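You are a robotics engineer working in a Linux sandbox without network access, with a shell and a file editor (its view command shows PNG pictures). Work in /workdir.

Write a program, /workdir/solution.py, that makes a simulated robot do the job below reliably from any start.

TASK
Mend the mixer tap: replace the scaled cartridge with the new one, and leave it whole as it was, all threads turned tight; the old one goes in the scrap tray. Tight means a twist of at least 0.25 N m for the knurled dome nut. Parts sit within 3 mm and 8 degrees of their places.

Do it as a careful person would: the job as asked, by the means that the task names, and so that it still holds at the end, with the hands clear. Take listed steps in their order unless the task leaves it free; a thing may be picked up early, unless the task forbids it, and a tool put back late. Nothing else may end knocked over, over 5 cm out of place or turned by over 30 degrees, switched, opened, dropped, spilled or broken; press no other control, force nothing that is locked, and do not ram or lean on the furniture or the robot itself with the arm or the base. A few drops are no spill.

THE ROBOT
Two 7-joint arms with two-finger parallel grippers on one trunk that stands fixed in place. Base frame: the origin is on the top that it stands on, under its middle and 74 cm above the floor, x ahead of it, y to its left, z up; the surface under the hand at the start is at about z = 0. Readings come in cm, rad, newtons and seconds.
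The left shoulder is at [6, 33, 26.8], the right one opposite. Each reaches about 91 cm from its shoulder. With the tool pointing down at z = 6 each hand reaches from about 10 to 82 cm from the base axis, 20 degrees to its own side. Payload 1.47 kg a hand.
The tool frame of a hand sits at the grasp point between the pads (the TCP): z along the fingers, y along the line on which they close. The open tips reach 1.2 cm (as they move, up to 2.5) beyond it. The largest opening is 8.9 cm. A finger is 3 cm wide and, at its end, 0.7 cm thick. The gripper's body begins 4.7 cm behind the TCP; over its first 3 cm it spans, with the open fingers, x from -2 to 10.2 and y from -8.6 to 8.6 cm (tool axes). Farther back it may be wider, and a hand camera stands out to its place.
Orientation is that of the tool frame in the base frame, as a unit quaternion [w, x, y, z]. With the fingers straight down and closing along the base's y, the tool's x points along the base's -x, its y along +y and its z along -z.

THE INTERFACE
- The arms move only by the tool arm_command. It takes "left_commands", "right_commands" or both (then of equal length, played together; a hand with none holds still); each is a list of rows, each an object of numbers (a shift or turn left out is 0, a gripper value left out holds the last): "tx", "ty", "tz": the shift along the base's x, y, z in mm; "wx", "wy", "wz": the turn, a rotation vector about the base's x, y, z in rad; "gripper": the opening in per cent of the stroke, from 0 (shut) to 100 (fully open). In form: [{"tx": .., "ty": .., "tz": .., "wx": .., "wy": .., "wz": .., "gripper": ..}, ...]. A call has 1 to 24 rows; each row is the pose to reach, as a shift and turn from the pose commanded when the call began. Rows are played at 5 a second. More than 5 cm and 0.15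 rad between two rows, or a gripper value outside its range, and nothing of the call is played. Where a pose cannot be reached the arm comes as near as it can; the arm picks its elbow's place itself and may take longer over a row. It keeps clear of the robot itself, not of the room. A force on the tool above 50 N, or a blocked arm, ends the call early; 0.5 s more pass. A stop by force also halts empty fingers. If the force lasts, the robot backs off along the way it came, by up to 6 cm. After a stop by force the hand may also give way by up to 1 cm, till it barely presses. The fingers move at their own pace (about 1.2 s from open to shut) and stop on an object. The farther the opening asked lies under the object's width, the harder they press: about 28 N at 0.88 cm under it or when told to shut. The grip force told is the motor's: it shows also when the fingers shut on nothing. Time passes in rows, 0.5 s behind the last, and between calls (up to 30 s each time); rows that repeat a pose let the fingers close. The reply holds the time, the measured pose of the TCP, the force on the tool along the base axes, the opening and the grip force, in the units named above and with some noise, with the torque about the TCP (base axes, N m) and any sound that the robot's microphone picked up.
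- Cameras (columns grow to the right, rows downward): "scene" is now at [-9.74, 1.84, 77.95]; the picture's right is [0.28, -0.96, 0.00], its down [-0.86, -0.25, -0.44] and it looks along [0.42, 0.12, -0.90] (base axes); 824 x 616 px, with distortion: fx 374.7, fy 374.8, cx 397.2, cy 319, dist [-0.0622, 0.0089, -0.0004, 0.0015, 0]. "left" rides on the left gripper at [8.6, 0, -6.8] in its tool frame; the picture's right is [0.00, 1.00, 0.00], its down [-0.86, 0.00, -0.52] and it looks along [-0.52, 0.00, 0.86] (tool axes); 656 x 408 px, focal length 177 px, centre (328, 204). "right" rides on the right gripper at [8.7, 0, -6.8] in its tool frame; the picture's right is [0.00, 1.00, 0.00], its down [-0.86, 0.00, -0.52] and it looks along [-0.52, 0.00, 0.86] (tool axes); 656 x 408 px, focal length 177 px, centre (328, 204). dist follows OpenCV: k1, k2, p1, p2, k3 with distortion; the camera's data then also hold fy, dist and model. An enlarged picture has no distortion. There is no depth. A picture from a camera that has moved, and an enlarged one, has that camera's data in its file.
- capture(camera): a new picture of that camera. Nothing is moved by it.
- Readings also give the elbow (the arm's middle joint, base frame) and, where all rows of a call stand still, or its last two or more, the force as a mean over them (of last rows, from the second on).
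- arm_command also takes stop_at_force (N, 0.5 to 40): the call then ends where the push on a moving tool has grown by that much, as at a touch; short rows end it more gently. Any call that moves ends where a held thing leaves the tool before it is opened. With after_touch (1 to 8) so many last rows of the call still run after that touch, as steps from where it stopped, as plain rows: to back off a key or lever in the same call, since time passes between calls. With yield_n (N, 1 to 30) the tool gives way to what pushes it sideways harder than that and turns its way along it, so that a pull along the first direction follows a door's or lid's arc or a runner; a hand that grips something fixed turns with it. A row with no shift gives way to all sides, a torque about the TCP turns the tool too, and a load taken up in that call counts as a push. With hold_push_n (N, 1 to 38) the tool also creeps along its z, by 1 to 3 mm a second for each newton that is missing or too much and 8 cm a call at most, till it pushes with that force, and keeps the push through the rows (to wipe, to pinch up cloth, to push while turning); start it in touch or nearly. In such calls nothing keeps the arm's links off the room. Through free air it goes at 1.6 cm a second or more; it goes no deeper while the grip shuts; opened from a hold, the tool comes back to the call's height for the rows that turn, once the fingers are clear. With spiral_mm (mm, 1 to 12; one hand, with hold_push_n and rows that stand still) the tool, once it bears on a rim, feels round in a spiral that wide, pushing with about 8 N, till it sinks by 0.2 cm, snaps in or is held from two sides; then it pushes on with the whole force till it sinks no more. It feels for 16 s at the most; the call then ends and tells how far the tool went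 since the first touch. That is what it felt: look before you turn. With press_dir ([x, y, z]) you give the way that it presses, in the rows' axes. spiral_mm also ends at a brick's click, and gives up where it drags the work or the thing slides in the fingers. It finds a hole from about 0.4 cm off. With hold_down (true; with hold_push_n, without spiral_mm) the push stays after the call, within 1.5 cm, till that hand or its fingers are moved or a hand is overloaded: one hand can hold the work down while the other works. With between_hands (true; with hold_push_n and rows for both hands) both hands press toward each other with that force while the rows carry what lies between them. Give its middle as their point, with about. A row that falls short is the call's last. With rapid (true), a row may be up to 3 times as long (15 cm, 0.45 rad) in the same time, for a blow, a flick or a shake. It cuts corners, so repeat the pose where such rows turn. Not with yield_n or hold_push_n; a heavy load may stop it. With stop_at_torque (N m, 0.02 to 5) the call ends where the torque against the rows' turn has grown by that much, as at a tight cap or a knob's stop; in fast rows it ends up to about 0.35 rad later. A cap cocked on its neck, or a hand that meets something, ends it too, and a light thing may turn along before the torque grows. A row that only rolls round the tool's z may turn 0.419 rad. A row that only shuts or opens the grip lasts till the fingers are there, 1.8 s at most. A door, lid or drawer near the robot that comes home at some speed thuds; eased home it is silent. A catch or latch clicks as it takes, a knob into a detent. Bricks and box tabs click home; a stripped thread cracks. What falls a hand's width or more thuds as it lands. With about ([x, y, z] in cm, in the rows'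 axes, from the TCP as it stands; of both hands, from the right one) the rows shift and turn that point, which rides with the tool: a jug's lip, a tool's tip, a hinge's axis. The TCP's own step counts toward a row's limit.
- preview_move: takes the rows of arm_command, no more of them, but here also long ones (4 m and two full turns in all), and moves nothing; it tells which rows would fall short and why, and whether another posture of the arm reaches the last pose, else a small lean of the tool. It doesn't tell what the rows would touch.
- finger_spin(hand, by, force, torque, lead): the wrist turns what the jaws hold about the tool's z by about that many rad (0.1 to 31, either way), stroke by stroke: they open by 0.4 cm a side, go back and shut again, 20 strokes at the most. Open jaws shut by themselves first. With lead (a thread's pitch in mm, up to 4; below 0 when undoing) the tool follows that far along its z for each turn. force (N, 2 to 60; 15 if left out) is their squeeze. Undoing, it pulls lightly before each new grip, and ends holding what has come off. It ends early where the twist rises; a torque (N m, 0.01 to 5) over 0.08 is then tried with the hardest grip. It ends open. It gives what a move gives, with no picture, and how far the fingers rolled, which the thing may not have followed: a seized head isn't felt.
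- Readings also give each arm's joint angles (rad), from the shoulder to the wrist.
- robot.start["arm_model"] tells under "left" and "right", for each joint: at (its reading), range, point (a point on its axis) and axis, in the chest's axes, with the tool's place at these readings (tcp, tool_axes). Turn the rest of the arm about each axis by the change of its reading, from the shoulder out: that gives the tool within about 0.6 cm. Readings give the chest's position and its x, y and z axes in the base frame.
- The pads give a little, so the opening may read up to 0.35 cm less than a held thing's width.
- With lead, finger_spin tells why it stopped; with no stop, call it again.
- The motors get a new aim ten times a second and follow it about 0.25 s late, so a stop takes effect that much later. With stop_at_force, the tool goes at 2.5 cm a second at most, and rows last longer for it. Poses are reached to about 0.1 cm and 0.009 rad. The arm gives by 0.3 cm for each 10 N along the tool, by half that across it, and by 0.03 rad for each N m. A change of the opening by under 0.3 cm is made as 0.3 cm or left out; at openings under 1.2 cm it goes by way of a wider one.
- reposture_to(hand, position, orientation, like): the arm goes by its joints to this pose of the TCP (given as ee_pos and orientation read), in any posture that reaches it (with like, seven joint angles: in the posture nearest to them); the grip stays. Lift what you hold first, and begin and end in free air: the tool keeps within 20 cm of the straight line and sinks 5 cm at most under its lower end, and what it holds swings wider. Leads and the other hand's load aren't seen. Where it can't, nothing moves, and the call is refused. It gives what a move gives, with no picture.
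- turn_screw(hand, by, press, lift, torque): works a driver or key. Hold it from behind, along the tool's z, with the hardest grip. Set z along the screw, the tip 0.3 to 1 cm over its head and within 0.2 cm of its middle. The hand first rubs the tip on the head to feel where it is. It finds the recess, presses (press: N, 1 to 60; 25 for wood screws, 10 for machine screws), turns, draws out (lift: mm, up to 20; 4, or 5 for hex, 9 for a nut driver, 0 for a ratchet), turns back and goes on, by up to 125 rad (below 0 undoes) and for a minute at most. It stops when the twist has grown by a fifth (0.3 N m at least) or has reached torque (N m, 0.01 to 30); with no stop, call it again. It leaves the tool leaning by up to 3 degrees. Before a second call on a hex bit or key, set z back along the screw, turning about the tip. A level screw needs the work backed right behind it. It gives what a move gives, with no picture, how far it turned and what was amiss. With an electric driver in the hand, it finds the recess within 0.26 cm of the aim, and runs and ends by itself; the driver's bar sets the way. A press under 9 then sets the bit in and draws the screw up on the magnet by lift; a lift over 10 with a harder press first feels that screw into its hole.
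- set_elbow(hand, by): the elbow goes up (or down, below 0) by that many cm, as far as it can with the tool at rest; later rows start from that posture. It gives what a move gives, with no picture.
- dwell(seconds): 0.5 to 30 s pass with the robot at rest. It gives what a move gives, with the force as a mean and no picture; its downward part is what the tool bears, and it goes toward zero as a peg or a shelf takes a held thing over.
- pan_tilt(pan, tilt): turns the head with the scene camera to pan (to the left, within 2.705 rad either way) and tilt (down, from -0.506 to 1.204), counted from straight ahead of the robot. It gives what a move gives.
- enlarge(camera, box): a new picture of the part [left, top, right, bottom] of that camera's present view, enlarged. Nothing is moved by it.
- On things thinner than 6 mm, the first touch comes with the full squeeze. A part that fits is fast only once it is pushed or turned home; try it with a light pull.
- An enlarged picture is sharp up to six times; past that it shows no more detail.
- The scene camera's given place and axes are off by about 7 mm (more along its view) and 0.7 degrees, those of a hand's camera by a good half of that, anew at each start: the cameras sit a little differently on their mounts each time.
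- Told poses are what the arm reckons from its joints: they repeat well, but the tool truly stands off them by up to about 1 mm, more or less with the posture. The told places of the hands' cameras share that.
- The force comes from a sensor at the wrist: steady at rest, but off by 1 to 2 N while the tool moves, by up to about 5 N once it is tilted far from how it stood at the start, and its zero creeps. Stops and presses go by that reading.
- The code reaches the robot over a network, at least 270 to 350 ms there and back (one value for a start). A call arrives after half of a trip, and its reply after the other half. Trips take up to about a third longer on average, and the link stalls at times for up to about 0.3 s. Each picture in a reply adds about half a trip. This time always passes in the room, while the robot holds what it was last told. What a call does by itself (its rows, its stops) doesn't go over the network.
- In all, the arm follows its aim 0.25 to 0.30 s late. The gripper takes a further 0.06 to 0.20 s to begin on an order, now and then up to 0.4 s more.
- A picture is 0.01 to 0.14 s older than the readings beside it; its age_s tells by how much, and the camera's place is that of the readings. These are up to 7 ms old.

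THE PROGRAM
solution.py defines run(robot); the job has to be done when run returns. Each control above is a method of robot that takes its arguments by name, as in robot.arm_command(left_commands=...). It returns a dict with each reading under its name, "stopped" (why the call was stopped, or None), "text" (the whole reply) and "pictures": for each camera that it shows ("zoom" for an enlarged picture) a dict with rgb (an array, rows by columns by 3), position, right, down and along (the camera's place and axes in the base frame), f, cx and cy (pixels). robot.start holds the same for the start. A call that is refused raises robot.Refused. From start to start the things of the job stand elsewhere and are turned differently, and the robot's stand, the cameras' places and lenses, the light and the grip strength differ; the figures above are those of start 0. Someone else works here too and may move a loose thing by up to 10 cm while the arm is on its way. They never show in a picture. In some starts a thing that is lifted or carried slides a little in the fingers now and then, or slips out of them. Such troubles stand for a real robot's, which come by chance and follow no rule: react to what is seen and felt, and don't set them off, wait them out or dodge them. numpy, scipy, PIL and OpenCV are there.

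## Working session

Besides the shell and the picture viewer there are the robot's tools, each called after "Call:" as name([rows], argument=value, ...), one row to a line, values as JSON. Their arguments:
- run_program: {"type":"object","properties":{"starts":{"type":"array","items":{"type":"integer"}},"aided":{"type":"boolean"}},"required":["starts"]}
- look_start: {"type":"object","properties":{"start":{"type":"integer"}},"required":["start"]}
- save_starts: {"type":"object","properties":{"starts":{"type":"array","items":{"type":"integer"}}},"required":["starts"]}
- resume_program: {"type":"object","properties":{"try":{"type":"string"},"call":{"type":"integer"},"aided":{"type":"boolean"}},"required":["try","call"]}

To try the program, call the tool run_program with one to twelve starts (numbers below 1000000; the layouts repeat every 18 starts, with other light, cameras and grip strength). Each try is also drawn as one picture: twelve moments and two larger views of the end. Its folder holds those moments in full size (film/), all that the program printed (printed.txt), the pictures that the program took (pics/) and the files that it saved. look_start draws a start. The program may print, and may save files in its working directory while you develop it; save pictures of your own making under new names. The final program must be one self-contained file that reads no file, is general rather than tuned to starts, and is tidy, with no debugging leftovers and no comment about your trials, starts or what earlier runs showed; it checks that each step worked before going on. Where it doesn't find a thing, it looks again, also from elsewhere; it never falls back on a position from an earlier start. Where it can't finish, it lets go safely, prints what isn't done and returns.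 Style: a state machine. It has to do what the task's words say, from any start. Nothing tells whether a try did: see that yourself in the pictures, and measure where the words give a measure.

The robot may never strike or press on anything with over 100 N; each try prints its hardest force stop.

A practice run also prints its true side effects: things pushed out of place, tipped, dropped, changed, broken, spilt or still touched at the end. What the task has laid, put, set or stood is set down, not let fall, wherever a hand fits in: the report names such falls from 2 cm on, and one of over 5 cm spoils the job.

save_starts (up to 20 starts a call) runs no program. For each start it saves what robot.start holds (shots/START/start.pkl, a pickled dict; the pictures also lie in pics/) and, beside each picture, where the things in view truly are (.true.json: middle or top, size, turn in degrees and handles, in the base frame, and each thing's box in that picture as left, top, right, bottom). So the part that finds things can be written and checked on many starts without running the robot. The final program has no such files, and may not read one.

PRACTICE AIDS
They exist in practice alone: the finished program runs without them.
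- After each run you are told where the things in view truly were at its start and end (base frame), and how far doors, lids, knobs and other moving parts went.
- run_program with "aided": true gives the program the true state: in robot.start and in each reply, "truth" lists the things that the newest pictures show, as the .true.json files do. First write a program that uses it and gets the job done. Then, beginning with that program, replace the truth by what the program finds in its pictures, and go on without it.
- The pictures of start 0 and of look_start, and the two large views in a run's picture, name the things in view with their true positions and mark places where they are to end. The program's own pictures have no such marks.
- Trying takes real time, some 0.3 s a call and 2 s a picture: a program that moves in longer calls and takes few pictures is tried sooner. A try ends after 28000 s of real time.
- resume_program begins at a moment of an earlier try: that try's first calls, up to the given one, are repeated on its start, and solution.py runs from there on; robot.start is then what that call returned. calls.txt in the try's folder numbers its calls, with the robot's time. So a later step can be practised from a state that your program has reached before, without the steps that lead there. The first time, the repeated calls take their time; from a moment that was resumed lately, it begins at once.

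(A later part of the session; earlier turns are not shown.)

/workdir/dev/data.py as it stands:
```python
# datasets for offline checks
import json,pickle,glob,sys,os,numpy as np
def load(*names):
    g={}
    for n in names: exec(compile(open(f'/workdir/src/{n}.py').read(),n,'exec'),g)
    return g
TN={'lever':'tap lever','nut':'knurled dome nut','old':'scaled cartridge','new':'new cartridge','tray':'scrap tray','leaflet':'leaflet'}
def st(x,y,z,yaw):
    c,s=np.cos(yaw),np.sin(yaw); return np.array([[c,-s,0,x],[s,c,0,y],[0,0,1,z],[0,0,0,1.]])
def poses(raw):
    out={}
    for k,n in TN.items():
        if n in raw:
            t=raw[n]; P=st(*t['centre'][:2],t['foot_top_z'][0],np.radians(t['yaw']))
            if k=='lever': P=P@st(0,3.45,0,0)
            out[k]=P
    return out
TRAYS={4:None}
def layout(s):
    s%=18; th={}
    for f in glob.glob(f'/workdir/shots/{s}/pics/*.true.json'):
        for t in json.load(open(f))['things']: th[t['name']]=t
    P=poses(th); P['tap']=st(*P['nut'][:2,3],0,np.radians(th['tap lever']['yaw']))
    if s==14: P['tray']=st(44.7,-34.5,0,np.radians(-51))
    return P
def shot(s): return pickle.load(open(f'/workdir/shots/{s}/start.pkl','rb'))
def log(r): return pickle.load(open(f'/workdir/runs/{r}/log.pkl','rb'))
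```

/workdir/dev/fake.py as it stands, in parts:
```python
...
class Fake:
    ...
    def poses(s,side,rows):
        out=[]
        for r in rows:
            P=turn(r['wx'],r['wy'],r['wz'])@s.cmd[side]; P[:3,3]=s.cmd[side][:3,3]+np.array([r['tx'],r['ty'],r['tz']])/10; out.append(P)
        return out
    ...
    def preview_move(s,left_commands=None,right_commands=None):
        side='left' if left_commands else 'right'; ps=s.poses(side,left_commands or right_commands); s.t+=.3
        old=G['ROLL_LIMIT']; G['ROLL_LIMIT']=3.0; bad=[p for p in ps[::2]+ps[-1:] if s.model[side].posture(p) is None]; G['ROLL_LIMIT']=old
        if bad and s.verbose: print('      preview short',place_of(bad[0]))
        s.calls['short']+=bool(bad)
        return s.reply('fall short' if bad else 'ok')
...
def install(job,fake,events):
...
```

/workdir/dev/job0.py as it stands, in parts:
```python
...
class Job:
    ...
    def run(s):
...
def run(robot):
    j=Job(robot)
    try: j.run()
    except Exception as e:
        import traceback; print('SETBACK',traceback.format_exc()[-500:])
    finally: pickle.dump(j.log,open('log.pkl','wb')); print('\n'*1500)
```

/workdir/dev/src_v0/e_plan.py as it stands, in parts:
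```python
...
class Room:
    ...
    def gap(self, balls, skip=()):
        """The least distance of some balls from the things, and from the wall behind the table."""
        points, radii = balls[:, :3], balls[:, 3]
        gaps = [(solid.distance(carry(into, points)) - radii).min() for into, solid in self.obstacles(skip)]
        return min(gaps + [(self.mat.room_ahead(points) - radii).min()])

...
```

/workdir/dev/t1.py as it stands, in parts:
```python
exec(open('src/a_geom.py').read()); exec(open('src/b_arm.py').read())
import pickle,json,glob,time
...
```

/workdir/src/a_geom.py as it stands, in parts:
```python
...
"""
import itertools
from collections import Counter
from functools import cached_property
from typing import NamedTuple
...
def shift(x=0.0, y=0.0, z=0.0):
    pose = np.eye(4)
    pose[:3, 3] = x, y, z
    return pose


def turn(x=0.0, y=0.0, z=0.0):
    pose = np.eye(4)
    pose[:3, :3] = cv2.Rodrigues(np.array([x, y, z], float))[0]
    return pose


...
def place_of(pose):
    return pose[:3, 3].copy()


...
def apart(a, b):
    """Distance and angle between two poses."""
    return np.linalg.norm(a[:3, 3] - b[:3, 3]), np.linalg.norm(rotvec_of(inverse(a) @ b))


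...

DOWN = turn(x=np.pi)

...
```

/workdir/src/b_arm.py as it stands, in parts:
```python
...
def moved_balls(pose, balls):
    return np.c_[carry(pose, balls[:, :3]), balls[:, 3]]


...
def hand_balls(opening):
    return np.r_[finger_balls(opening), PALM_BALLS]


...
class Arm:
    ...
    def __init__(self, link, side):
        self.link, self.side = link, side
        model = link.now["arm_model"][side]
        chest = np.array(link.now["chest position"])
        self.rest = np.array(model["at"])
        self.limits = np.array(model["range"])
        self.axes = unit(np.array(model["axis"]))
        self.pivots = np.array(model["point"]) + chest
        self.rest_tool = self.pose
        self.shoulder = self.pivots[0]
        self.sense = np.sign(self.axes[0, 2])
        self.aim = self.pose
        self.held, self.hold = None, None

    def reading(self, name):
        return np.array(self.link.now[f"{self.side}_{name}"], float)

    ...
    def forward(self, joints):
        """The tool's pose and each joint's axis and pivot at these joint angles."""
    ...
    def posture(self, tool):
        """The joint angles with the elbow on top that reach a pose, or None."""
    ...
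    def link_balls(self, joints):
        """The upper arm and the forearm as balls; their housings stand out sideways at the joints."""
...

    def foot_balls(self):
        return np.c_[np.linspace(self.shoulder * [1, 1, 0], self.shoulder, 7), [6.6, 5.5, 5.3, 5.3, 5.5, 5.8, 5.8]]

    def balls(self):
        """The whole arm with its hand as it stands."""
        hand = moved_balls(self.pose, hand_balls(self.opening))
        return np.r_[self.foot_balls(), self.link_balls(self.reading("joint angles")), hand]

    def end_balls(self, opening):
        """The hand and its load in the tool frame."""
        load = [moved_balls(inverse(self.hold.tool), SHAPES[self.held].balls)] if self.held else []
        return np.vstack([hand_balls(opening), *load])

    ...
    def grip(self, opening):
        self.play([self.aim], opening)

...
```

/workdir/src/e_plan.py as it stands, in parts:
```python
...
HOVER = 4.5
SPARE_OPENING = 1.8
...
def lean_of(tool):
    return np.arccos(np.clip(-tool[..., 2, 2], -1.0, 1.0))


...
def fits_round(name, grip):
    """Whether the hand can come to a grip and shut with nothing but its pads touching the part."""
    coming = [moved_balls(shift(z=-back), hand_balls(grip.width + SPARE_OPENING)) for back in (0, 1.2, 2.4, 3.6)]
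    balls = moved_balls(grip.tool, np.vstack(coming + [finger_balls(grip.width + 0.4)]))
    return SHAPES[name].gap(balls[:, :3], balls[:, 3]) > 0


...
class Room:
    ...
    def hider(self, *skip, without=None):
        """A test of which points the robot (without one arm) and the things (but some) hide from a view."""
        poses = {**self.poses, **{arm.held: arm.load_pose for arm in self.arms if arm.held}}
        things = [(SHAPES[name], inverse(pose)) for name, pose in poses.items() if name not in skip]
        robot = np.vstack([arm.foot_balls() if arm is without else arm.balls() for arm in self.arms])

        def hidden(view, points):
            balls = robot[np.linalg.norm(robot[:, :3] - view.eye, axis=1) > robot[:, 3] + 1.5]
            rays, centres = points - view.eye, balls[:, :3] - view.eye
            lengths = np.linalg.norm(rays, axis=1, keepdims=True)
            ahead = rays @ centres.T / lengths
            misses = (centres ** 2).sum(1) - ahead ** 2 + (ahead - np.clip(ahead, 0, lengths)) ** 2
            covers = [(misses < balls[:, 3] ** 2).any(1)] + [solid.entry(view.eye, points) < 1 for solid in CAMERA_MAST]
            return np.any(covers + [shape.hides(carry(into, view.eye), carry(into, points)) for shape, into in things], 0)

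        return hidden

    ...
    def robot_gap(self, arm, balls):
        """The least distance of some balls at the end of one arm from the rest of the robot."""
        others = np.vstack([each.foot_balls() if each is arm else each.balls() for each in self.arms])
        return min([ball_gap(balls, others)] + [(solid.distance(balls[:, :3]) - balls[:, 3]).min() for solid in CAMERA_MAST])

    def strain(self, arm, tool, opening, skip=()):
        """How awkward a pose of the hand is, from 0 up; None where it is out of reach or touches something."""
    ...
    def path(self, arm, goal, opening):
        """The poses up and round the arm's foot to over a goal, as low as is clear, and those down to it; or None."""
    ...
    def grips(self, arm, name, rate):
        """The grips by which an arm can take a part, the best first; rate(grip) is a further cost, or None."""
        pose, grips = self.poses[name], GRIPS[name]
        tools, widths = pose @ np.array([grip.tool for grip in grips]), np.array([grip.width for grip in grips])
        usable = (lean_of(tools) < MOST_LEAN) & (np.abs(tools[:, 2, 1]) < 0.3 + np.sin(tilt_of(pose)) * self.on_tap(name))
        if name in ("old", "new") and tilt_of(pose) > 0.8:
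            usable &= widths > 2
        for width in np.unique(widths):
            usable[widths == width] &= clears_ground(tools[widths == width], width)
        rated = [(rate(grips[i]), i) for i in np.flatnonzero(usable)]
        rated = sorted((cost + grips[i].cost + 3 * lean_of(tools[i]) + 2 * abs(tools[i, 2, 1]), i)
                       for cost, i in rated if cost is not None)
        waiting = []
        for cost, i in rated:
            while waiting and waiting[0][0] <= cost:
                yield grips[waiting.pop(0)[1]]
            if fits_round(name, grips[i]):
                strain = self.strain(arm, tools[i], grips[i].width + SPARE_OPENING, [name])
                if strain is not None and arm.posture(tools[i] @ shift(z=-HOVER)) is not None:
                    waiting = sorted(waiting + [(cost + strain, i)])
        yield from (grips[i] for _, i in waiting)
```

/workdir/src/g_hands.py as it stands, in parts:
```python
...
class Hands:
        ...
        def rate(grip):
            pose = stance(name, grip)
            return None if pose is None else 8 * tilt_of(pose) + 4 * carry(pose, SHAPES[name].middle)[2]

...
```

```bash
cd /workdir; cat dev/job0.py; cat dev/lm.py; python - <<'E'
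import sys; sys.path.insert(0,'dev')
from data import *
np.set_printoptions(precision=1,suppress=True)
for s in range(18):
    P=layout(s); print(s,{k:(tuple(np.round(v[:2,3],0).tolist()),round(np.degrees(np.arctan2(v[1,0],v[0,0])))) for k,v in P.items() if k in('tap','tray','new','leaflet')})
E
```

```text
# ---- first aided job (development only)
import pickle
TN={'lever':'tap lever','nut':'knurled dome nut','old':'scaled cartridge','new':'new cartridge','tray':'scrap tray','leaflet':'leaflet'}
np.set_printoptions(precision=2,suppress=True,linewidth=170)
class Job:
    def __init__(s,robot):
        s.link=Link(robot); s.arms=[Arm(s.link,'right'),Arm(s.link,'left')]; s.room=Room(s.arms); s.log=[]; s.truth={}; s.held=None; s.grip=None
        s.room.mat.add([View(p) for p in robot.start['pictures'].values()])
        s.mount={a.side:inverse(a.pose)@View(robot.start['pictures'][a.side]).told for a in s.arms}
        s.take(robot.start); s.arm=s.arms[0]
    def take(s,r):
        s.raw={t['name']:t for t in r.get('truth',[])}
        for k,n in TN.items():
            if n in s.raw:
                t=s.raw[n]; P=standing(*t['centre'][:2],t['foot_top_z'][0],np.radians(t['yaw']))
                if k=='lever': P=P@shift(y=3.45)
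                s.truth[k]=P
    def shot(s,tag,cam,point=None,radius=0):
        if point is None: r=s.link.call('capture',camera=cam); pic=r['pictures'][cam]
        else:
            a=[a for a in s.arms if a.side==cam][0]; l=carry(inverse(a.pose@s.mount[cam]),point)
            hh=max(34,radius*176.7/l[2]); hw=hh*656/408; u=np.clip([328+176.7*l[0]/l[2],204+176.7*l[1]/l[2]],[hw,hh],[656-hw,408-hh])
            r=s.link.call('enlarge',camera=cam,box=[float(v) for v in (u[0]-hw,u[1]-hh,u[0]+hw,u[1]+hh)]); pic=r['pictures']['zoom']
        s.take(r); s.log.append(dict(tag=tag,cam=cam,pic=pic,truth=s.raw,held=s.held,grip=s.grip,now={k:v for k,v in s.link.now.items() if k not in('pictures','truth','arm_model','text')}))
        return pic
    def say(s,tag):
        a=s.arm; n=s.link.now; ex=[x for x in n['text'].split('\n') if not x.startswith(('t:','left','right','chest','head'))]
        print(f"{n['t']} {tag} p={place_of(a.pose)} yaw={np.degrees(yaw_of(a.pose)):.0f} w={a.opening} F={a.force} {[e[:100] for e in ex]}")
    def go(s,arm,options,opening,then=lambda t:[]):
        load=None if s.held is None or arm is not s.arm else moved_balls(inverse(s.grip),outline_balls(s.held))
        for o in sorted(options,key=lambda o:o[0])[:12]:
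            path=s.room.path(arm,o[1],max(opening or 0,arm.opening),load)
            if path is None: print('   no path'); continue
            if not arm.can_follow(path+then(o)): print('   preview no',round(o[0],2),place_of(o[1]),round(np.degrees(yaw_of(o[1]))),arm.verdict[25:150]); continue
            st=arm.play(path,opening)
            if st:
                s.say('STOPPED')
                if s.held: s.inhand('stopped')
                raise Setback(st)
            arm.settle(o[1])
            if apart(arm.pose,o[1])[0]>0.3: s.say('SHORT'); raise Setback('short')
            return o
        raise Setback('no way')
    def opts(s,arm,tools,opening,skip=()):
        return [(c+extra,t) for extra,t in tools for c in [s.room.strain(arm,t,opening,skip)] if c is not None]
    def seat(s,n): return s.room.poses['tap']@shift(z=SEAT_HEIGHT[n])
    def pick(s,n,targets=None,leans=(0,),skip=()):
        arm=s.arm; w=GRIP_WIDTH[n]+SPARE_OPENING
        for attempt in range(4):
            P=s.room.poses[n]; O=[]
            for i,yaw in enumerate(GRIP_YAWS[n]):
              for lean in leans:
                G=upright_grip(n,yaw,lean); c=s.room.strain(arm,P@G,w,skip=PARTS+('tap',) if P[2,3]>5 else [n])
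                if c is None: continue
                if targets is not None:
                    cs=[]
                    for c0,T in targets:
                        c1=s.room.strain(arm,T@G,w,skip=skip)
                        if c1 is not None: cs.append(c0+c1)
                        if len(cs)>3: break
                    if not cs: continue
                    c+=min(cs)
                O.append((c+(0.2*i if n!='nut' else 0)+3*abs(lean),P@G@shift(z=-HOVER),G))
            if not O: return False
            try: _,H,G=s.go(arm,O,w,lambda o:[P@o[2]])
            except Setback as e: print('pick',e); return False
            s.shot('wide '+n,arm.side)
            s.shot('hover '+n,arm.side,carry(P,[0,0,1.5 if n in('lever','nut') else 3.2]),3.8)
            if apart(P,s.truth[n])[0]>0.3:
                print('MOVED',n,place_of(P),s.raw.get(TN[n])); s.room.poses[n]=s.truth[n]; s.shot('moved','scene'); continue
            st=arm.line(P@G,step=1.0,stop_at_force=6); 
            if st: s.say('bump'); raise Setback('bump')
            arm.grip(0); s.say('gripped '+n); s.held,s.grip=n,G; del s.room.poses[n]
            s.inhand('gripped'); return True
    def fetch(s,n):
        T=[(0,s.seat(n)@turn(z=y)) for y in SYMMETRY[n]]
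        for k in range(3):
            if s.pick(n,T,skip=PARTS+('tap',)): return
            print('RELOCATE',n)
            if not s.pick(n,None,leans=(0,-.25,.25,-.45,.45,-.6,.6)): raise Setback('cannot pick '+n)
            s.lift(3); s.park()
        raise Setback('fetch')
    def press(s,force,t):
        a=s.arm; a.play([a.aim]*3); zero=a.force
        a.line(shift(z=-.3)@t,step=0.3,stop_at_force=5); s.say(f'touch dz={a.pose[2,3]-t[2,3]:.2f}')
        for k in range(25):
            felt=a.force-zero
            if felt[2]>force: break
            a.play([shift(*0.012*felt[:2],-np.clip(0.03*(force+2-felt[2]),0.05,0.3))@a.aim]*3); print(f'      push dz={a.pose[2,3]-t[2,3]:.2f} xy={a.pose[:2,3]-t[:2,3]} F={a.force-zero}',[x for x in s.link.now['text'].split('\n') if 'heard' in x or 'stopped' in x])
        a.play([a.pose]*3); s.say('eased')
    def inhand(s,tag):
        n=s.held; P=s.arm.pose@inverse(s.grip)
        s.shot(tag+' '+n,s.arm.side,carry(P,[0,0,1.5 if n in('lever','nut') else 3.2]),3.8)
        t=s.raw.get(TN[n]); d=place_of(inverse(s.arm.pose)@s.truth[n])-place_of(inverse(s.grip))
        print('    inhand',tag,n,'d(tool)',d,'tilt',t and t['tilt'],'dyaw',round(np.degrees(wrapped(yaw_of(s.truth[n])-yaw_of(P)))),'w',s.arm.opening, 'SLID' if np.abs(d).max()>.2 or (t and t['tilt']>1) else '', t if np.abs(d).max()>.2 else '')
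        if s.arm.opening<GRIP_WIDTH[n]-.5:
            s.say('LOST'); s.link.call('dwell',seconds=2); s.shot('lost',s.arm.side); s.shot('lost','scene'); print(s.raw.get(TN[n])); raise Setback('lost')
    def lift(s,h,slow=0):
        a=s.arm; z0=a.aim
        ps=straight(z0,shift(z=slow)@z0,0.3)+straight(shift(z=slow)@z0,shift(z=h)@z0,1.5)
        a.play(ps); s.say('lifted'); s.inhand('lifted')
    def put(s,spots,skip=(),watch=None):
        a=s.arm; n=s.held; O=[]; w=GRIP_WIDTH[n]+SPARE_OPENING
        for c0,P in spots:
            c=s.room.strain(a,P@s.grip,w,skip=skip)
            if c is not None: O.append((c+c0,shift(z=3.5)@P@s.grip,P))
            if len(O)>40: break
        _,H,P=s.go(a,O,None,lambda o:[o[2]@s.grip]); s.inhand('carried'); s.shot('wide carried '+n,a.side)
        for k in s.room.poses:
            if k in s.truth and k!='old' and apart(s.room.poses[k],s.truth[k])[0]>.5:
                print('MOVED (seen on put)',k,place_of(s.room.poses[k]),s.raw.get(TN[k])); s.room.poses[k]=s.truth[k]
                if k==watch: return False
        a.line(shift(z=1.0)@P@s.grip); a.line(shift(z=-1)@P@s.grip,step=0.3,stop_at_force=4); s.say('down')
        a.grip(w); s.held=None; a.line(a.aim@shift(z=-HOVER)); s.shot('put '+n,a.side,carry(P,[0,0,2]),4.5); s.room.poses[n]=s.truth[n]; print('    put',n,place_of(P),s.raw.get(TN[n])); return True
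    def park(s):
        n=s.held; y0=yaw_of(s.room.poses['tap'])
        spots=s.room.free_spots(n,place_of(s.room.poses['tap']),{'lever':y0+np.array([0,np.pi/2,-np.pi/2]),'nut':[yaw_of(s.grip)*-1+s.arm.polar(place_of(s.room.poses['tap']))[1]]}.get(n,y0+np.arange(4)*np.pi/2))
        s.put([o for o in spots if 24<s.arm.polar(place_of(o[1]))[0]<60 and o[1][0,3]>16 and s.room.arms[1].polar(place_of(o[1]))[0]>20])
    def over(s,h):
        a=s.arm; n=s.held
        O=[(c,shift(z=h)@t,t) for y in SYMMETRY[n] for t in [s.seat(n)@turn(z=y)@s.grip] for c in [s.room.strain(a,t,2.8,skip=PARTS+('tap',))] if c is not None]
        t=s.go(a,O,None)[2]; s.inhand('over'); return t
    def release(s,n,w):
        a=s.arm; a.grip(w); s.held=None; a.line(shift(z=HOVER+1)@a.aim); s.shot('mounted '+n,a.side,carry(s.seat(n),[0,0,2.5]),3.8); s.room.poses[n]=s.truth[n]; print('    mounted',s.raw.get(TN[n]))
    def undo(s):
        a=s.arm; c=place_of(a.aim); b=a.polar(c)[1]; roll=a.roll(a.aim); turned=0
        at=lambda r: standing(c[0],c[1],c[2]+min(0.6,turned*0.15/2/np.pi),b+r)@DOWN
        sweep=lambda r0,r1:[at(r) for r in np.linspace(r0,r1,int(np.ceil(abs(r1-r0)/0.41))+1)[1:]]
        for k in range(10):
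            st=a.play(sweep(roll,2.6)); turned+=2.6-roll; s.say(f'stroke {turned:.1f} M={a.reading("moment")}')
            st=a.line(shift(z=0.9)@at(2.6),step=0.1,stop_at_force=6); s.say('pull')
            if not st: return
            a.play([at(2.6)]); a.grip(6.4); a.play(sweep(2.6,-2.6)); a.settle(at(-2.6)); a.grip(0); roll=-2.6
        raise Setback('nut stays')
    def run(s):
        R=s.room
        for a in s.arms[::-1]:
            b=-0.15*np.sign(a.shoulder[1]); t=standing(a.shoulder[0]+27*np.cos(b),a.shoulder[1]+27*np.sin(b),37,b)@DOWN
            p=R.path(a,t,8.9)
            if p is None: print('no survey path',a.side); continue
            a.play(p); a.settle(t)
        R.mat.add([View(s.shot('survey',c)) for c in ('scene','left','right')])
        for a in s.arms:
            if all(k in s.truth for k in ('new','tray','leaflet')): break
            for d in (1.6,-1.6):
                t=turn(z=d); t=shift(*place_of(a.aim))@standing(0,0,0,a.polar(place_of(a.aim))[1]+d)@DOWN
                p=R.path(a,t,8.9)
                if p: a.play(p); R.mat.add([View(s.shot('survey2',a.side))])
        for k in TN:
            if k in s.truth: R.poses[k]=s.truth[k]
        print('found',list(R.poses),R.mat.limits)
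        R.poses['tap']=tap=standing(*R.poses['nut'][:2,3],0,yaw_of(R.poses['lever'])); R.poses['old']=s.seat('old')
        arm,idle=s.arms
        work=np.array([place_of(R.poses[k]) for k in ('tap','new','tray')])
        s.go(idle,[(c-0.1*min(45,np.linalg.norm(work[:,:2]-t[:2,3],axis=1).min()),t) for b in np.radians(np.arange(-30,121,15)) for r in (27,40) for t in [standing(6+r*np.cos(b),33+r*np.sin(b),38,b)@DOWN] for c in [R.strain(idle,t,8.9,least=5)] if c is not None],None)
        for roll in (-1.9,0,1.9):
            b=arm.polar(place_of(tap))[1]
            O=s.opts(arm,[(abs(d),standing(*tap[:2,3],23,b+roll+d)@DOWN) for d in (0,.3,-.3,.6,-.6)],8.9)
            s.go(arm,O,8.9); s.shot('tap plate',arm.side,carry(tap,[0,0,4]),10); s.shot('tap dots',arm.side,carry(tap,[0,-1,15]),3.5)
        s.pick('lever'); s.lift(4,2.1); s.park()
        s.pick('nut')
        s.undo()
        s.inhand('undone'); s.lift(4.6); s.park()
        def tray_spots():
            tr=R.poses['tray']
            return sorted([(0.3*np.hypot(x,y),standing(*carry(tr,[x,y,TRAY_FLOOR]),yaw)) for x in (0,-2,2,-3.4,3.4) for y in (0,-2.4,2.4) for yaw in np.arange(6)*np.pi/3],key=lambda o:o[0])
        if not s.pick('old',tray_spots(),skip=['tray']): 
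            print('LEANING old'); s.pick('old',tray_spots(),skip=['tray'],leans=(-.25,.25,-.45,.45))
        s.lift(5,1.8)
        for k in range(3):
            if s.put(tray_spots(),skip=['tray'],watch='tray'): break
        print('    tray now',s.raw.get('scrap tray'))
        s.fetch('new'); s.lift(3); t=s.over(4.2); s.press(25,t)
        s.inhand('seated'); s.release('new',2.8)
        s.fetch('nut'); s.lift(3); t=s.over(5.6)
        arm.line(shift(z=-.3)@t,step=0.4,stop_at_force=4); s.say(f'touch dz={arm.pose[2,3]-t[2,3]:.2f}')
        for i in range(6):
            r=s.link.call('finger_spin',hand=arm.side,by=31,force=40,lead=1.5,torque=0.45); arm.aim=arm.pose; s.say(f'spin dz={arm.pose[2,3]-t[2,3]:.2f}')
            s.shot('spun',arm.side,carry(s.seat('nut'),[0,0,1.5]),3.8); print('      ',s.raw.get(TN['nut']))
            if r['stopped']: break
        s.release('nut',7)
        s.fetch('lever'); s.lift(3); t=s.over(2.8); s.press(36,t)
        s.inhand('seated')
        st=arm.line(shift(z=.3)@arm.aim,step=0.1,stop_at_force=3); s.say('tug'); 
        s.release('lever',5.6); print('DONE')
def run(robot):
    j=Job(robot)
    try: j.run()
    except Exception as e:
        import traceback; print('SETBACK',traceback.format_exc()[-500:])
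    finally: pickle.dump(j.log,open('log.pkl','wb')); print('\n'*1500)
# montage of log entries: lm.py out cols width run:idx,idx ...
import sys,pickle,cv2,numpy as np
out,cols,w=sys.argv[1],int(sys.argv[2]),int(sys.argv[3]); ims=[]
for a in sys.argv[4:]:
    r,ix=a.split(':'); log=pickle.load(open(f'runs/{r}/log.pkl','rb'))
    sel=[int(k) for k in ix.split(',')] if ix[0].isdigit() else [i for i,e in enumerate(log) if any(x in e['tag'] for x in ix.split(','))]
    for k in sel:
        i=np.ascontiguousarray(log[k]['pic']['rgb'][...,::-1]); i=cv2.resize(i,(w,int(w*i.shape[0]/i.shape[1])),interpolation=cv2.INTER_AREA if i.shape[1]>w else cv2.INTER_CUBIC)
        cv2.putText(i,f"{r} {k} {log[k]['tag']}",(3,12),cv2.FONT_HERSHEY_SIMPLEX,0.42,(0,255,255),1); ims.append(i)
h=max(i.shape[0] for i in ims); ims=[np.pad(i,((0,h-i.shape[0]),(0,0),(0,0))) for i in ims]
while len(ims)%cols: ims.append(np.zeros_like(ims[0]))
cv2.imwrite(out,np.vstack([np.hstack(ims[k:k+cols]) for k in range(0,len(ims),cols)]))
0 {'new': ((13.0, 10.0), 11), 'tray': ((19.0, -10.0), -65), 'leaflet': ((40.0, 37.0), -75), 'tap': ((18.0, 25.0), 0)}
1 {'new': ((21.0, 26.0), -143), 'tray': ((21.0, 10.0), -53), 'leaflet': ((53.0, 6.0), -130), 'tap': ((34.0, 23.0), -45)}
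2 {'new': ((11.0, 1.0), 122), 'tray': ((19.0, -16.0), -118), 'leaflet': ((50.0, 3.0), -103), 'tap': ((18.0, 15.0), 0)}
3 {'new': ((16.0, 24.0), -70), 'tray': ((29.0, -14.0), -87), 'leaflet': ((53.0, 5.0), -69), 'tap': ((23.0, 15.0), 0)}
4 {'new': ((19.0, 26.0), -87), 'leaflet': ((50.0, 11.0), -129), 'tap': ((34.0, 23.0), -45)}
5 {'new': ((30.0, -32.0), -7), 'tray': ((17.0, -48.0), -92), 'leaflet': ((51.0, -12.0), -102), 'tap': ((23.0, -15.0), 0)}
6 {'new': ((31.0, -1.0), 9), 'tray': ((50.0, -27.0), -67), 'leaflet': ((48.0, 4.0), -50), 'tap': ((20.0, -8.0), 45)}
7 {'new': ((18.0, 14.0), 73), 'tray': ((24.0, -0.0), 160), 'leaflet': ((56.0, 13.0), -118), 'tap': ((34.0, 23.0), -45)}
8 {'new': ((24.0, 12.0), -132), 'tray': ((25.0, -2.0), -51), 'leaflet': ((60.0, 14.0), -116), 'tap': ((34.0, 23.0), -45)}
9 {'new': ((46.0, -27.0), -11), 'leaflet': ((51.0, 6.0), -37), 'tap': ((34.0, -23.0), 45)}
10 {'new': ((11.0, 1.0), -133), 'tray': ((24.0, -12.0), -140), 'leaflet': ((51.0, 11.0), -100), 'tap': ((18.0, 10.0), 0)}
11 {'new': ((48.0, -52.0), -138), 'tray': ((55.0, -34.0), -28), 'leaflet': ((50.0, -0.0), -47), 'tap': ((34.0, -23.0), 45)}
12 {'new': ((28.0, -19.0), 55), 'tray': ((21.0, -39.0), -105), 'leaflet': ((50.0, 1.0), -92), 'tap': ((23.0, -5.0), 0)}
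13 {'new': ((20.0, -30.0), -167), 'tray': ((36.0, -40.0), -79), 'leaflet': ((37.0, 6.0), -25), 'tap': ((20.0, -8.0), 45)}
14 {'new': ((18.0, -40.0), 101), 'leaflet': ((50.0, -8.0), -38), 'tap': ((27.0, -16.0), 45), 'tray': ((45.0, -34.0), -51)}
15 {'new': ((13.0, 18.0), -140), 'leaflet': ((49.0, 12.0), -126), 'tap': ((27.0, 23.0), -45)}
16 {'new': ((3.0, 14.0), 132), 'tray': ((12.0, -5.0), -130), 'leaflet': ((53.0, 0.0), -150), 'tap': ((27.0, 16.0), -45)}
17 {'new': ((22.0, -5.0), -21), 'tray': ((24.0, -19.0), -57), 'leaflet': ((49.0, 2.0), -94), 'tap': ((18.0, 10.0), 0)}
```

View /workdir/start0/pics/000_scene.png

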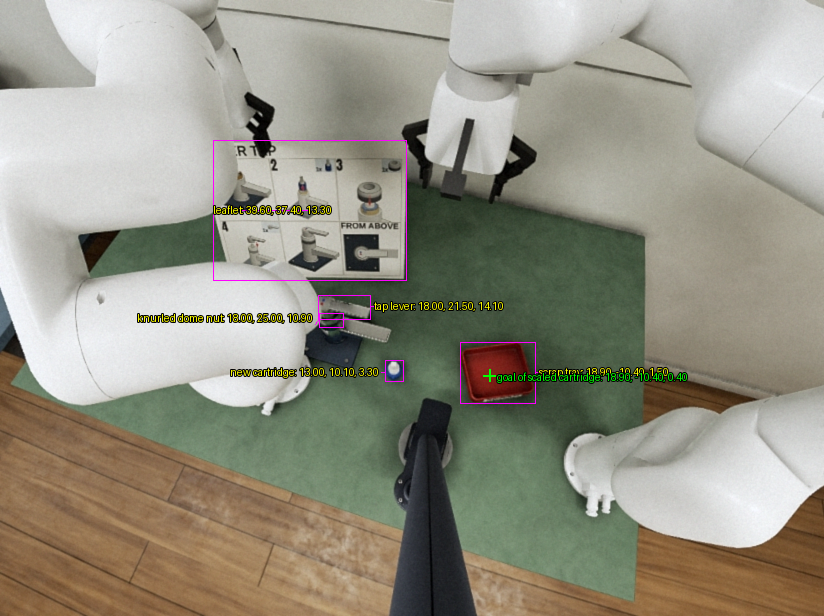

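```bash
cd /workdir/dev; export OMP_NUM_THREADS=1 OPENBLAS_NUM_THREADS=1; timeout 500 python -m cProfile -o /tmp/p.prof fake.py 3 | tail -20; python - <<'E'
import pstats
p=pstats.Stats('/tmp/p.prof'); p.sort_stats('cumtime').print_stats(45)
E
```

```text
   44 right takes lever at [23.  15.  12.4] tilt 0 lean 0 roll 0.3 w 3.8
   62 puts lever at [36.21 -0.68  0.  ] tilt 180 0
   73 right takes nut at [23.  15.   9.6] tilt 0 lean 0 roll 0.1 w 5.25
   90 puts nut at [ 42.5 -12.5   0. ] tilt 180 0
   100 right takes old at [23.  15.   7.7] tilt 0 lean 0 roll 0.3 w 1.0
   115 puts old at [ 29.2 -13.9   0.4] tilt 180 0
   125 right takes new at [15.7 23.6  0. ] tilt 0 lean 15 roll -1.0 w 1.0
   142 puts new at [ 45. -20.   0.] tilt 165 0
   149 right takes new at [ 45. -20.   0.] tilt 0 lean 0 roll 1.0 w 1.0
   164 puts new at [23.  15.   7.7] tilt 180 0
   174 right takes nut at [ 42.5 -12.5   0. ] tilt 0 lean 0 roll -1.0 w 5.25
   190 puts nut at [23.  15.   9.6] tilt 180 0
   197 right takes nut at [23.  15.   9.6] tilt 0 lean 0 roll 0.1 w 5.25
   199 puts nut at [23.  15.   9.6] tilt 180 0
   210 right takes lever at [36.21 -0.68  0.  ] tilt 0 lean 0 roll -2.0 w 3.8
   227 puts lever at [23.  15.  12.4] tilt 180 0
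The tap is mended.
3 right sim 244s cpu 95s {'short': 0, 'shots': 8, 'puts': 8} ['The tap is mended.'] []
Wed Dec 30 02:23:58 2026    /tmp/p.prof

         81989489 function calls (81908655 primitive calls) in 96.088 seconds

   Ordered by: cumulative time
   List reduced from 2799 to 45 due to restriction <45>

   ncalls  tottime  percall  cumtime  percall filename:lineno(function)
    536/1    0.006    0.000   96.093   96.093 {built-in method builtins.exec}
        1    0.000    0.000   96.093   96.093 fake.py:1(<module>)
        1    0.000    0.000   95.062   95.062 fake.py:78(play)
        1    0.000    0.000   95.029   95.029 h_job:28(run)
        5    0.000    0.000   86.822   17.364 g_hands:223(fetch)
        9    0.001    0.000   85.727    9.525 g_hands:134(take)
       17    0.012    0.001   85.499    5.029 e_plan:254(grips)
        1    0.000    0.000   84.737   84.737 h_job:141(scrap_old)
     1088    0.008    0.000   84.605    0.078 h_job:149(<lambda>)
1210/1209    0.001    0.000   84.498    0.070 {built-in method builtins.next}
     2058    0.410    0.000   84.497    0.041 e_plan:228(placings)
    30918    0.178    0.000   52.489    0.002 e_plan:155(strain)
    62762    0.595    0.000   44.539    0.001 e_plan:150(robot_gap)
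    62776    0.264    0.000   28.063    0.000 b_arm:159(balls)
    98946    1.060    0.000   27.522    0.000 e_plan:143(gap)
   102267    7.499    0.000   21.197    0.000 b_arm:114(forward)
    66937    3.334    0.000   19.690    0.000 b_arm:145(link_balls)
   631136    2.834    0.000   16.020    0.000 a_geom:177(gap)
     8290    1.040    0.000   14.564    0.002 b_arm:123(posture)
  3819140   12.308    0.000   12.308    0.000 {method 'reduce' of 'numpy.ufunc' objects}
    62762    4.016    0.000   10.453    0.000 b_arm:36(ball_gap)
   949454    2.580    0.000    8.376    0.000 a_geom:182(<genexpr>)
   669328    0.479    0.000    7.650    0.000 a_geom:42(inverse)
   758562    1.217    0.000    7.474    0.000 a_geom:32(turn)
   889420    3.331    0.000    6.595    0.000 a_geom:111(distance)
        6    0.035    0.006    5.838    0.973 g_hands:66(go_look)
        1    0.000    0.000    5.212    5.212 h_job:114(measure_tap)
  1524560    4.794    0.000    5.080    0.000 a_geom:46(carry)
   125544    0.456    0.000    4.890    0.000 b_arm:156(foot_balls)
   758562    4.452    0.000    4.452    0.000 {Rodrigues}
  1550788    1.308    0.000    4.383    0.000 a_geom:26(shift)
   941149    0.374    0.000    3.598    0.000 {method 'max' of 'numpy.ndarray' objects}
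        1    0.000    0.000    3.567    3.567 g_hands:119(calibrate)
   156906    0.248    0.000    2.915    0.000 b_arm:32(moved_balls)
        3    0.000    0.000    2.889    0.963 g_hands:206(park)
    38226    0.792    0.000    2.863    0.000 a_geom:54(rotvec_of)
    97661    0.858    0.000    2.659    0.000 b_arm:15(finger_balls)
  1177774    0.494    0.000    2.610    0.000 {method 'min' of 'numpy.ndarray' objects}
    64780    0.066    0.000    2.494    0.000 b_arm:40(hand_balls)
```

```bash
cd /workdir/dev; cat t2.py; python - <<'E'
from data import *
import pprint
s=shot(0); pprint.pprint(s['arm_model'],width=170,compact=True)
E
```

```text
from fake import *
def ev(job,fake):
    room=job.room; L=room.arms[1]; R=room.arms[0]
    print('left at',place_of(L.pose),L.reading('joint angles'),'right',place_of(R.pose))
    for yaw in range(0,360,30):
        tool=room.poses['nut']@turn(z=np.radians(yaw))@GRIPS['nut'][96].tool
        f=moved_balls(tool,hand_balls(7)); j=R.posture(tool)
        print(yaw,round(R.roll(tool),1),room.strain(R,tool,7,['nut']),room.gap(f,['nut']),ball_gap(f,L.foot_balls()),ball_gap(f,L.link_balls(L.reading('joint angles'))),j,None if j is None else room.gap(R.link_balls(j)))
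    print(GRIPS['nut'][96])
    raise SystemExit
play(0,{'remove_nut':ev})
{'left': {'at': [-0.906, -0.72658, 0.36076, 2.23978, 0.23614, 1.59488, 2.51572],
          'axis': [[0.0, 0.0, -1.0], [-0.7871, 0.6169, 0.0], [0.4098, 0.5229, -0.7474], [-0.5737, 0.7848, 0.2345], [-0.8105, -0.5853, -0.024], [-0.5855, 0.8107, 0.0006],
                   [0.0004, -0.0005, 1.0]],
          'point': [[6.0, 33.0, 0.0], [6.0, 33.0, 0.0], [-6.01, 17.68, 21.9], [-2.28, 19.43, 25.17], [26.39, 37.89, 33.52], [26.39, 37.89, 33.52], [32.55, 42.35, 23.82]],
          'range': [[-3.05433, 3.05433], [-2.02458, 2.05949], [-3.05433, 3.05433], [-0.05236, 3.15905], [-3.05433, 3.05433], [-1.65806, 3.10669], [-3.05433, 3.05433]],
          'slides': [False, False, False, False, False, False, False],
          'tcp': [32.54, 42.36, 8.84],
          'tool_axes': [[-1.0, 0.0004, 0.0004], [0.0004, 1.0, 0.0005], [-0.0004, 0.0005, -1.0]]},
 'right': {'at': [0.90827, -0.04451, 0.0733, 1.67464, 0.00279, 1.51058, -2.15984],
           'axis': [[0.0, 0.0, 1.0], [-0.7884, 0.6151, 0.0], [-0.0273, -0.035, 0.999], [-0.8313, 0.5558, -0.0033], [0.5549, 0.8298, -0.0595], [-0.8312, 0.5559, -0.0004],
                    [0.0007, 0.0003, -1.0]],
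           'point': [[6.0, -33.0, 0.0], [6.0, -33.0, 0.0], [5.2, -34.03, 29.27], [8.11, -29.67, 29.51], [27.36, -0.85, 35.2], [27.36, -0.85, 35.2], [31.59, 5.47, 25.51]],
           'range': [[-3.05433, 3.05433], [-2.02458, 2.05949], [-3.05433, 3.05433], [-0.05236, 3.15905], [-3.05433, 3.05433], [-1.65806, 3.10669], [-3.05433, 3.05433]],
           'slides': [False, False, False, False, False, False, False],
           'tcp': [31.6, 5.48, 10.53],
           'tool_axes': [[-1.0, 0.0005, -0.0007], [0.0005, 1.0, 0.0003], [0.0007, 0.0003, -1.0]]}}
```

```bash
cd /workdir; python - <<'E'
import re
def sub(f,a,b):
    s=open(f).read(); assert s.count(a)==1,(f,a,s.count(a)); open(f,'w').write(s.replace(a,b))
sub('src/a_geom.py','import itertools\n','import heapq\nimport itertools\n')
sub('src/a_geom.py','from functools import cached_property','from functools import cached_property, lru_cache')
sub('src/b_arm.py','''    def foot_balls(self):
        return np.c_[np.linspace(self.shoulder * [1, 1, 0], self.shoulder, 7), [6.6, 5.5, 5.3, 5.3, 5.5, 5.8, 5.8]]

    def balls(self):
        """The whole arm with its hand as it stands."""
        hand = moved_balls(self.pose, hand_balls(self.opening))
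        return np.r_[self.foot_balls(), self.link_balls(self.reading("joint angles")), hand]
''','''    @lru_cache(maxsize=8)
    def balls_at(self, opening, *joints):
        hand = moved_balls(self.forward(np.array(joints))[0], hand_balls(opening))
        return np.r_[self.foot, self.link_balls(np.array(joints)), hand]

    def balls(self):
        """The whole arm with its hand as it stands."""
        return self.balls_at(self.opening, *self.reading("joint angles"))
''')
sub('src/b_arm.py','''        self.sense = np.sign''','''        self.foot = np.c_[np.linspace(self.shoulder * [1, 1, 0], self.shoulder, 7), [6.6, 5.5, 5.3, 5.3, 5.5, 5.8, 5.8]]
        self.sense = np.sign''')
sub('src/e_plan.py','arm.foot_balls() if arm is without','arm.foot if arm is without')
sub('src/e_plan.py','each.foot_balls() if each is arm','each.foot if each is arm')
s=open('src/e_plan.py').read()
i=s.index('        rated = [(rate(grips[i]), i)')
s=s[:i]+'''
        def access(grip):
            tool = pose @ grip.tool
            if not fits_round(name, grip) or arm.posture(tool @ shift(z=-HOVER)) is None:
                return None
            return self.strain(arm, tool, grip.width + SPARE_OPENING, [name])

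        return cheapest_by_stages(((grips[i].cost + 3 * lean_of(tools[i]) + 2 * abs(tools[i, 2, 1]), grips[i])
                                   for i in np.flatnonzero(usable)), rate, access)
'''
open('src/e_plan.py','w').write(s)
sub('src/a_geom.py','''DOWN = turn(x=np.pi)''','''def cheapest_by_stages(options, *stages):
    """Like cheapest, with further costs of each choice that are worked out only as far as they matter."""
    heap = sorted((cost, number, 0, choice) for number, (cost, choice) in enumerate(options))
    while heap:
        cost, number, stage, choice = heapq.heappop(heap)
        if stage == len(stages):
            yield choice
        elif (more := stages[stage](choice)) is not None:
            heapq.heappush(heap, (cost + more, number, stage + 1, choice))


DOWN = turn(x=np.pi)''')
sub('dev/fake.py',"bad=[p for p in ps[::2]+ps[-1:] if s.model[side].posture(p) is None]","bad=[p for p in ps[::2]+ps[-1:] if apart(p,s.model[side].rest_tool)[0]>12 and s.model[side].posture(p) is None]")
E
cd dev; export OMP_NUM_THREADS=1 OPENBLAS_NUM_THREADS=1; (timeout 500 python fake.py 15 | tail -30) & (timeout 500 python fake.py 6 | tail -30); wait
```

```text
   47 right takes lever at [19.8 -8.5 12.4] tilt 0 lean 0 roll 1.3 w 3.8
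   63 puts lever at [ 35.88 -29.62   0.  ] tilt 180 0
   72 right takes nut at [19.8 -8.5  9.6] tilt 0 lean 0 roll -0.3 w 5.25
   88 puts nut at [ 37.5 -10.    0. ] tilt 180 0
   99 right takes old at [19.8 -8.5  7.7] tilt 0 lean 0 roll 1.3 w 1.0
   116 puts old at [ 49.8 -26.6   0.4] tilt 180 0
   124 right takes new at [30.7 -1.2  0. ] tilt 0 lean 0 roll 0.8 w 1.0
   137 puts new at [19.8 -8.5  7.7] tilt 180 0
   149 right takes nut at [ 37.5 -10.    0. ] tilt 0 lean 0 roll -0.8 w 5.25
   164 puts nut at [19.8 -8.5  9.6] tilt 180 0
   171 right takes nut at [19.8 -8.5  9.6] tilt 0 lean 0 roll -0.3 w 5.25
   174 puts nut at [19.8 -8.5  9.6] tilt 180 0
   182 right takes lever at [ 35.88 -29.62   0.  ] tilt 0 lean 0 roll -0.0 w 3.8
   198 puts lever at [19.8 -8.5 12.4] tilt 180 0
The tap is mended.
6 right sim 216s cpu 5s {'short': 0, 'shots': 8, 'puts': 7} ['The tap is mended.'] []
      preview short [28.93 20.66 43.36]
      preview short [28.13 20.39 43.36]
      preview short [32.1  17.7  43.36]
   45 right takes lever at [26.9 22.6 12.4] tilt 0 lean 0 roll -0.4 w 3.8
   61 puts lever at [ 26.91 -11.65   0.  ] tilt 180 0
   70 right takes nut at [26.9 22.6  9.6] tilt 0 lean 0 roll -0.4 w 5.25
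Setback in undoing the dome nut: there is no way to bring the dome nut to its place.
Setback in undoing the dome nut: there is no way to bring the dome nut to its place.
Setback in undoing the dome nut: there is no way to bring the dome nut to its place.
Setback in undoing the dome nut: there is no way to bring the dome nut to its place.
Setback in undoing the dome nut: there is no way to bring the dome nut to its place.
Setback in undoing the dome nut: there is no way to bring the dome nut to its place.
Setback in undoing the dome nut: there is no way to bring the dome nut to its place.
Not done: undoing the dome nut; putting the scaled cartridge in the tray; fitting the new cartridge; setting the dome nut on; tightening the dome nut; setting the lever on; pressing the lever home; the last look
15 right sim 107s cpu 12s {'short': 3, 'shots': 8, 'puts': 1} ['Setback in undoing the dome nut: there is no way to bring the dome nut to its place.', 'Setback in undoing the dome nut: there is no way to bring the dome nut to its place.', 'Setback in undoing the dome nut: there is no way to bring the dome nut to its place.'] ['Not done: undoing the dome nut; putting the scaled cartridge in the tray; fitting the new cartridge; setting the dome nut on; tightening the dome nut; setting the lever on; pressing the lever home; the last look']
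```

```bash
cd /workdir/dev; export OMP_NUM_THREADS=1 OPENBLAS_NUM_THREADS=1; cat > t3.py <<'E'
from fake import *
fake=Fake(15,True); fake.width=0; job=Job(fake); install(job,fake,{})
room=job.room; old=job.hands.bring_over
def bo(arm,poses,height):
    if arm.held!='nut': return old(arm,poses,height)
    print('left',place_of(room.arms[1].pose), room.mat.limits, {k:place_of(v) for k,v in room.poses.items()})
    for pose in itertools.islice(poses,12):
        tool=shift(z=height)@pose@arm.hold.tool
        print(place_of(tool),room.path(arm,tool,5.2) is not None)
    print('gap start',room.gap(moved_balls(arm.aim,arm.end_balls(5.2))),room.robot_gap(arm,moved_balls(arm.aim,arm.end_balls(5.2))))
    for h in range(0,30,3): print(h,room.robot_gap(arm,moved_balls(shift(z=h)@arm.aim,arm.end_balls(5.2))))
    raise SystemExit
job.hands.bring_over=bo
job.run()
E
python t3.py
```

```text
      preview short [28.93 20.66 43.36]
      preview short [28.13 20.39 43.36]
      preview short [32.1  17.7  43.36]
   45 right takes lever at [26.9 22.6 12.4] tilt 0 lean 0 roll -0.4 w 3.8
   61 puts lever at [ 26.91 -11.65   0.  ] tilt 180 0
   70 right takes nut at [26.9 22.6  9.6] tilt 0 lean 0 roll -0.4 w 5.25
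left [37.18 51.   38.  ] [ 52.33  73.42  89.51  99.5  108.14 109.42 103.59] {'tray': array([20.,  0.,  0.]), 'new': array([13.2, 18.5,  0. ]), 'tap': array([26.9, 22.6,  0. ]), 'old': array([26.9, 22.6,  7.7]), 'leaflet': array([48.8, 11.6,  0. ]), 'lever': array([ 26.91, -11.65,   0.  ])}
[-10.    20.    10.06] False
[-10.    20.    10.06] False
[-10.    20.    10.06] False
[-10.    17.5   10.06] False
[-10.    17.5   10.06] False
[-10.    17.5   10.06] False
[-12.5   17.5   10.06] False
[-12.5   17.5   10.06] False
[-12.5   17.5   10.06] False
[-7.5  17.5  10.06] False
[-7.5  17.5  10.06] False
[-7.5  17.5  10.06] False
gap start 1.509999999999999 6.103468718167577
0 6.103468718167577
3 5.932260886442356
6 5.900942189706607
9 6.536076800346243
12 7.753543362085327
15 8.749841757202336
18 8.254162129625513
21 8.21010084611796
24 7.8901917747039
27 6.89934637479653
```

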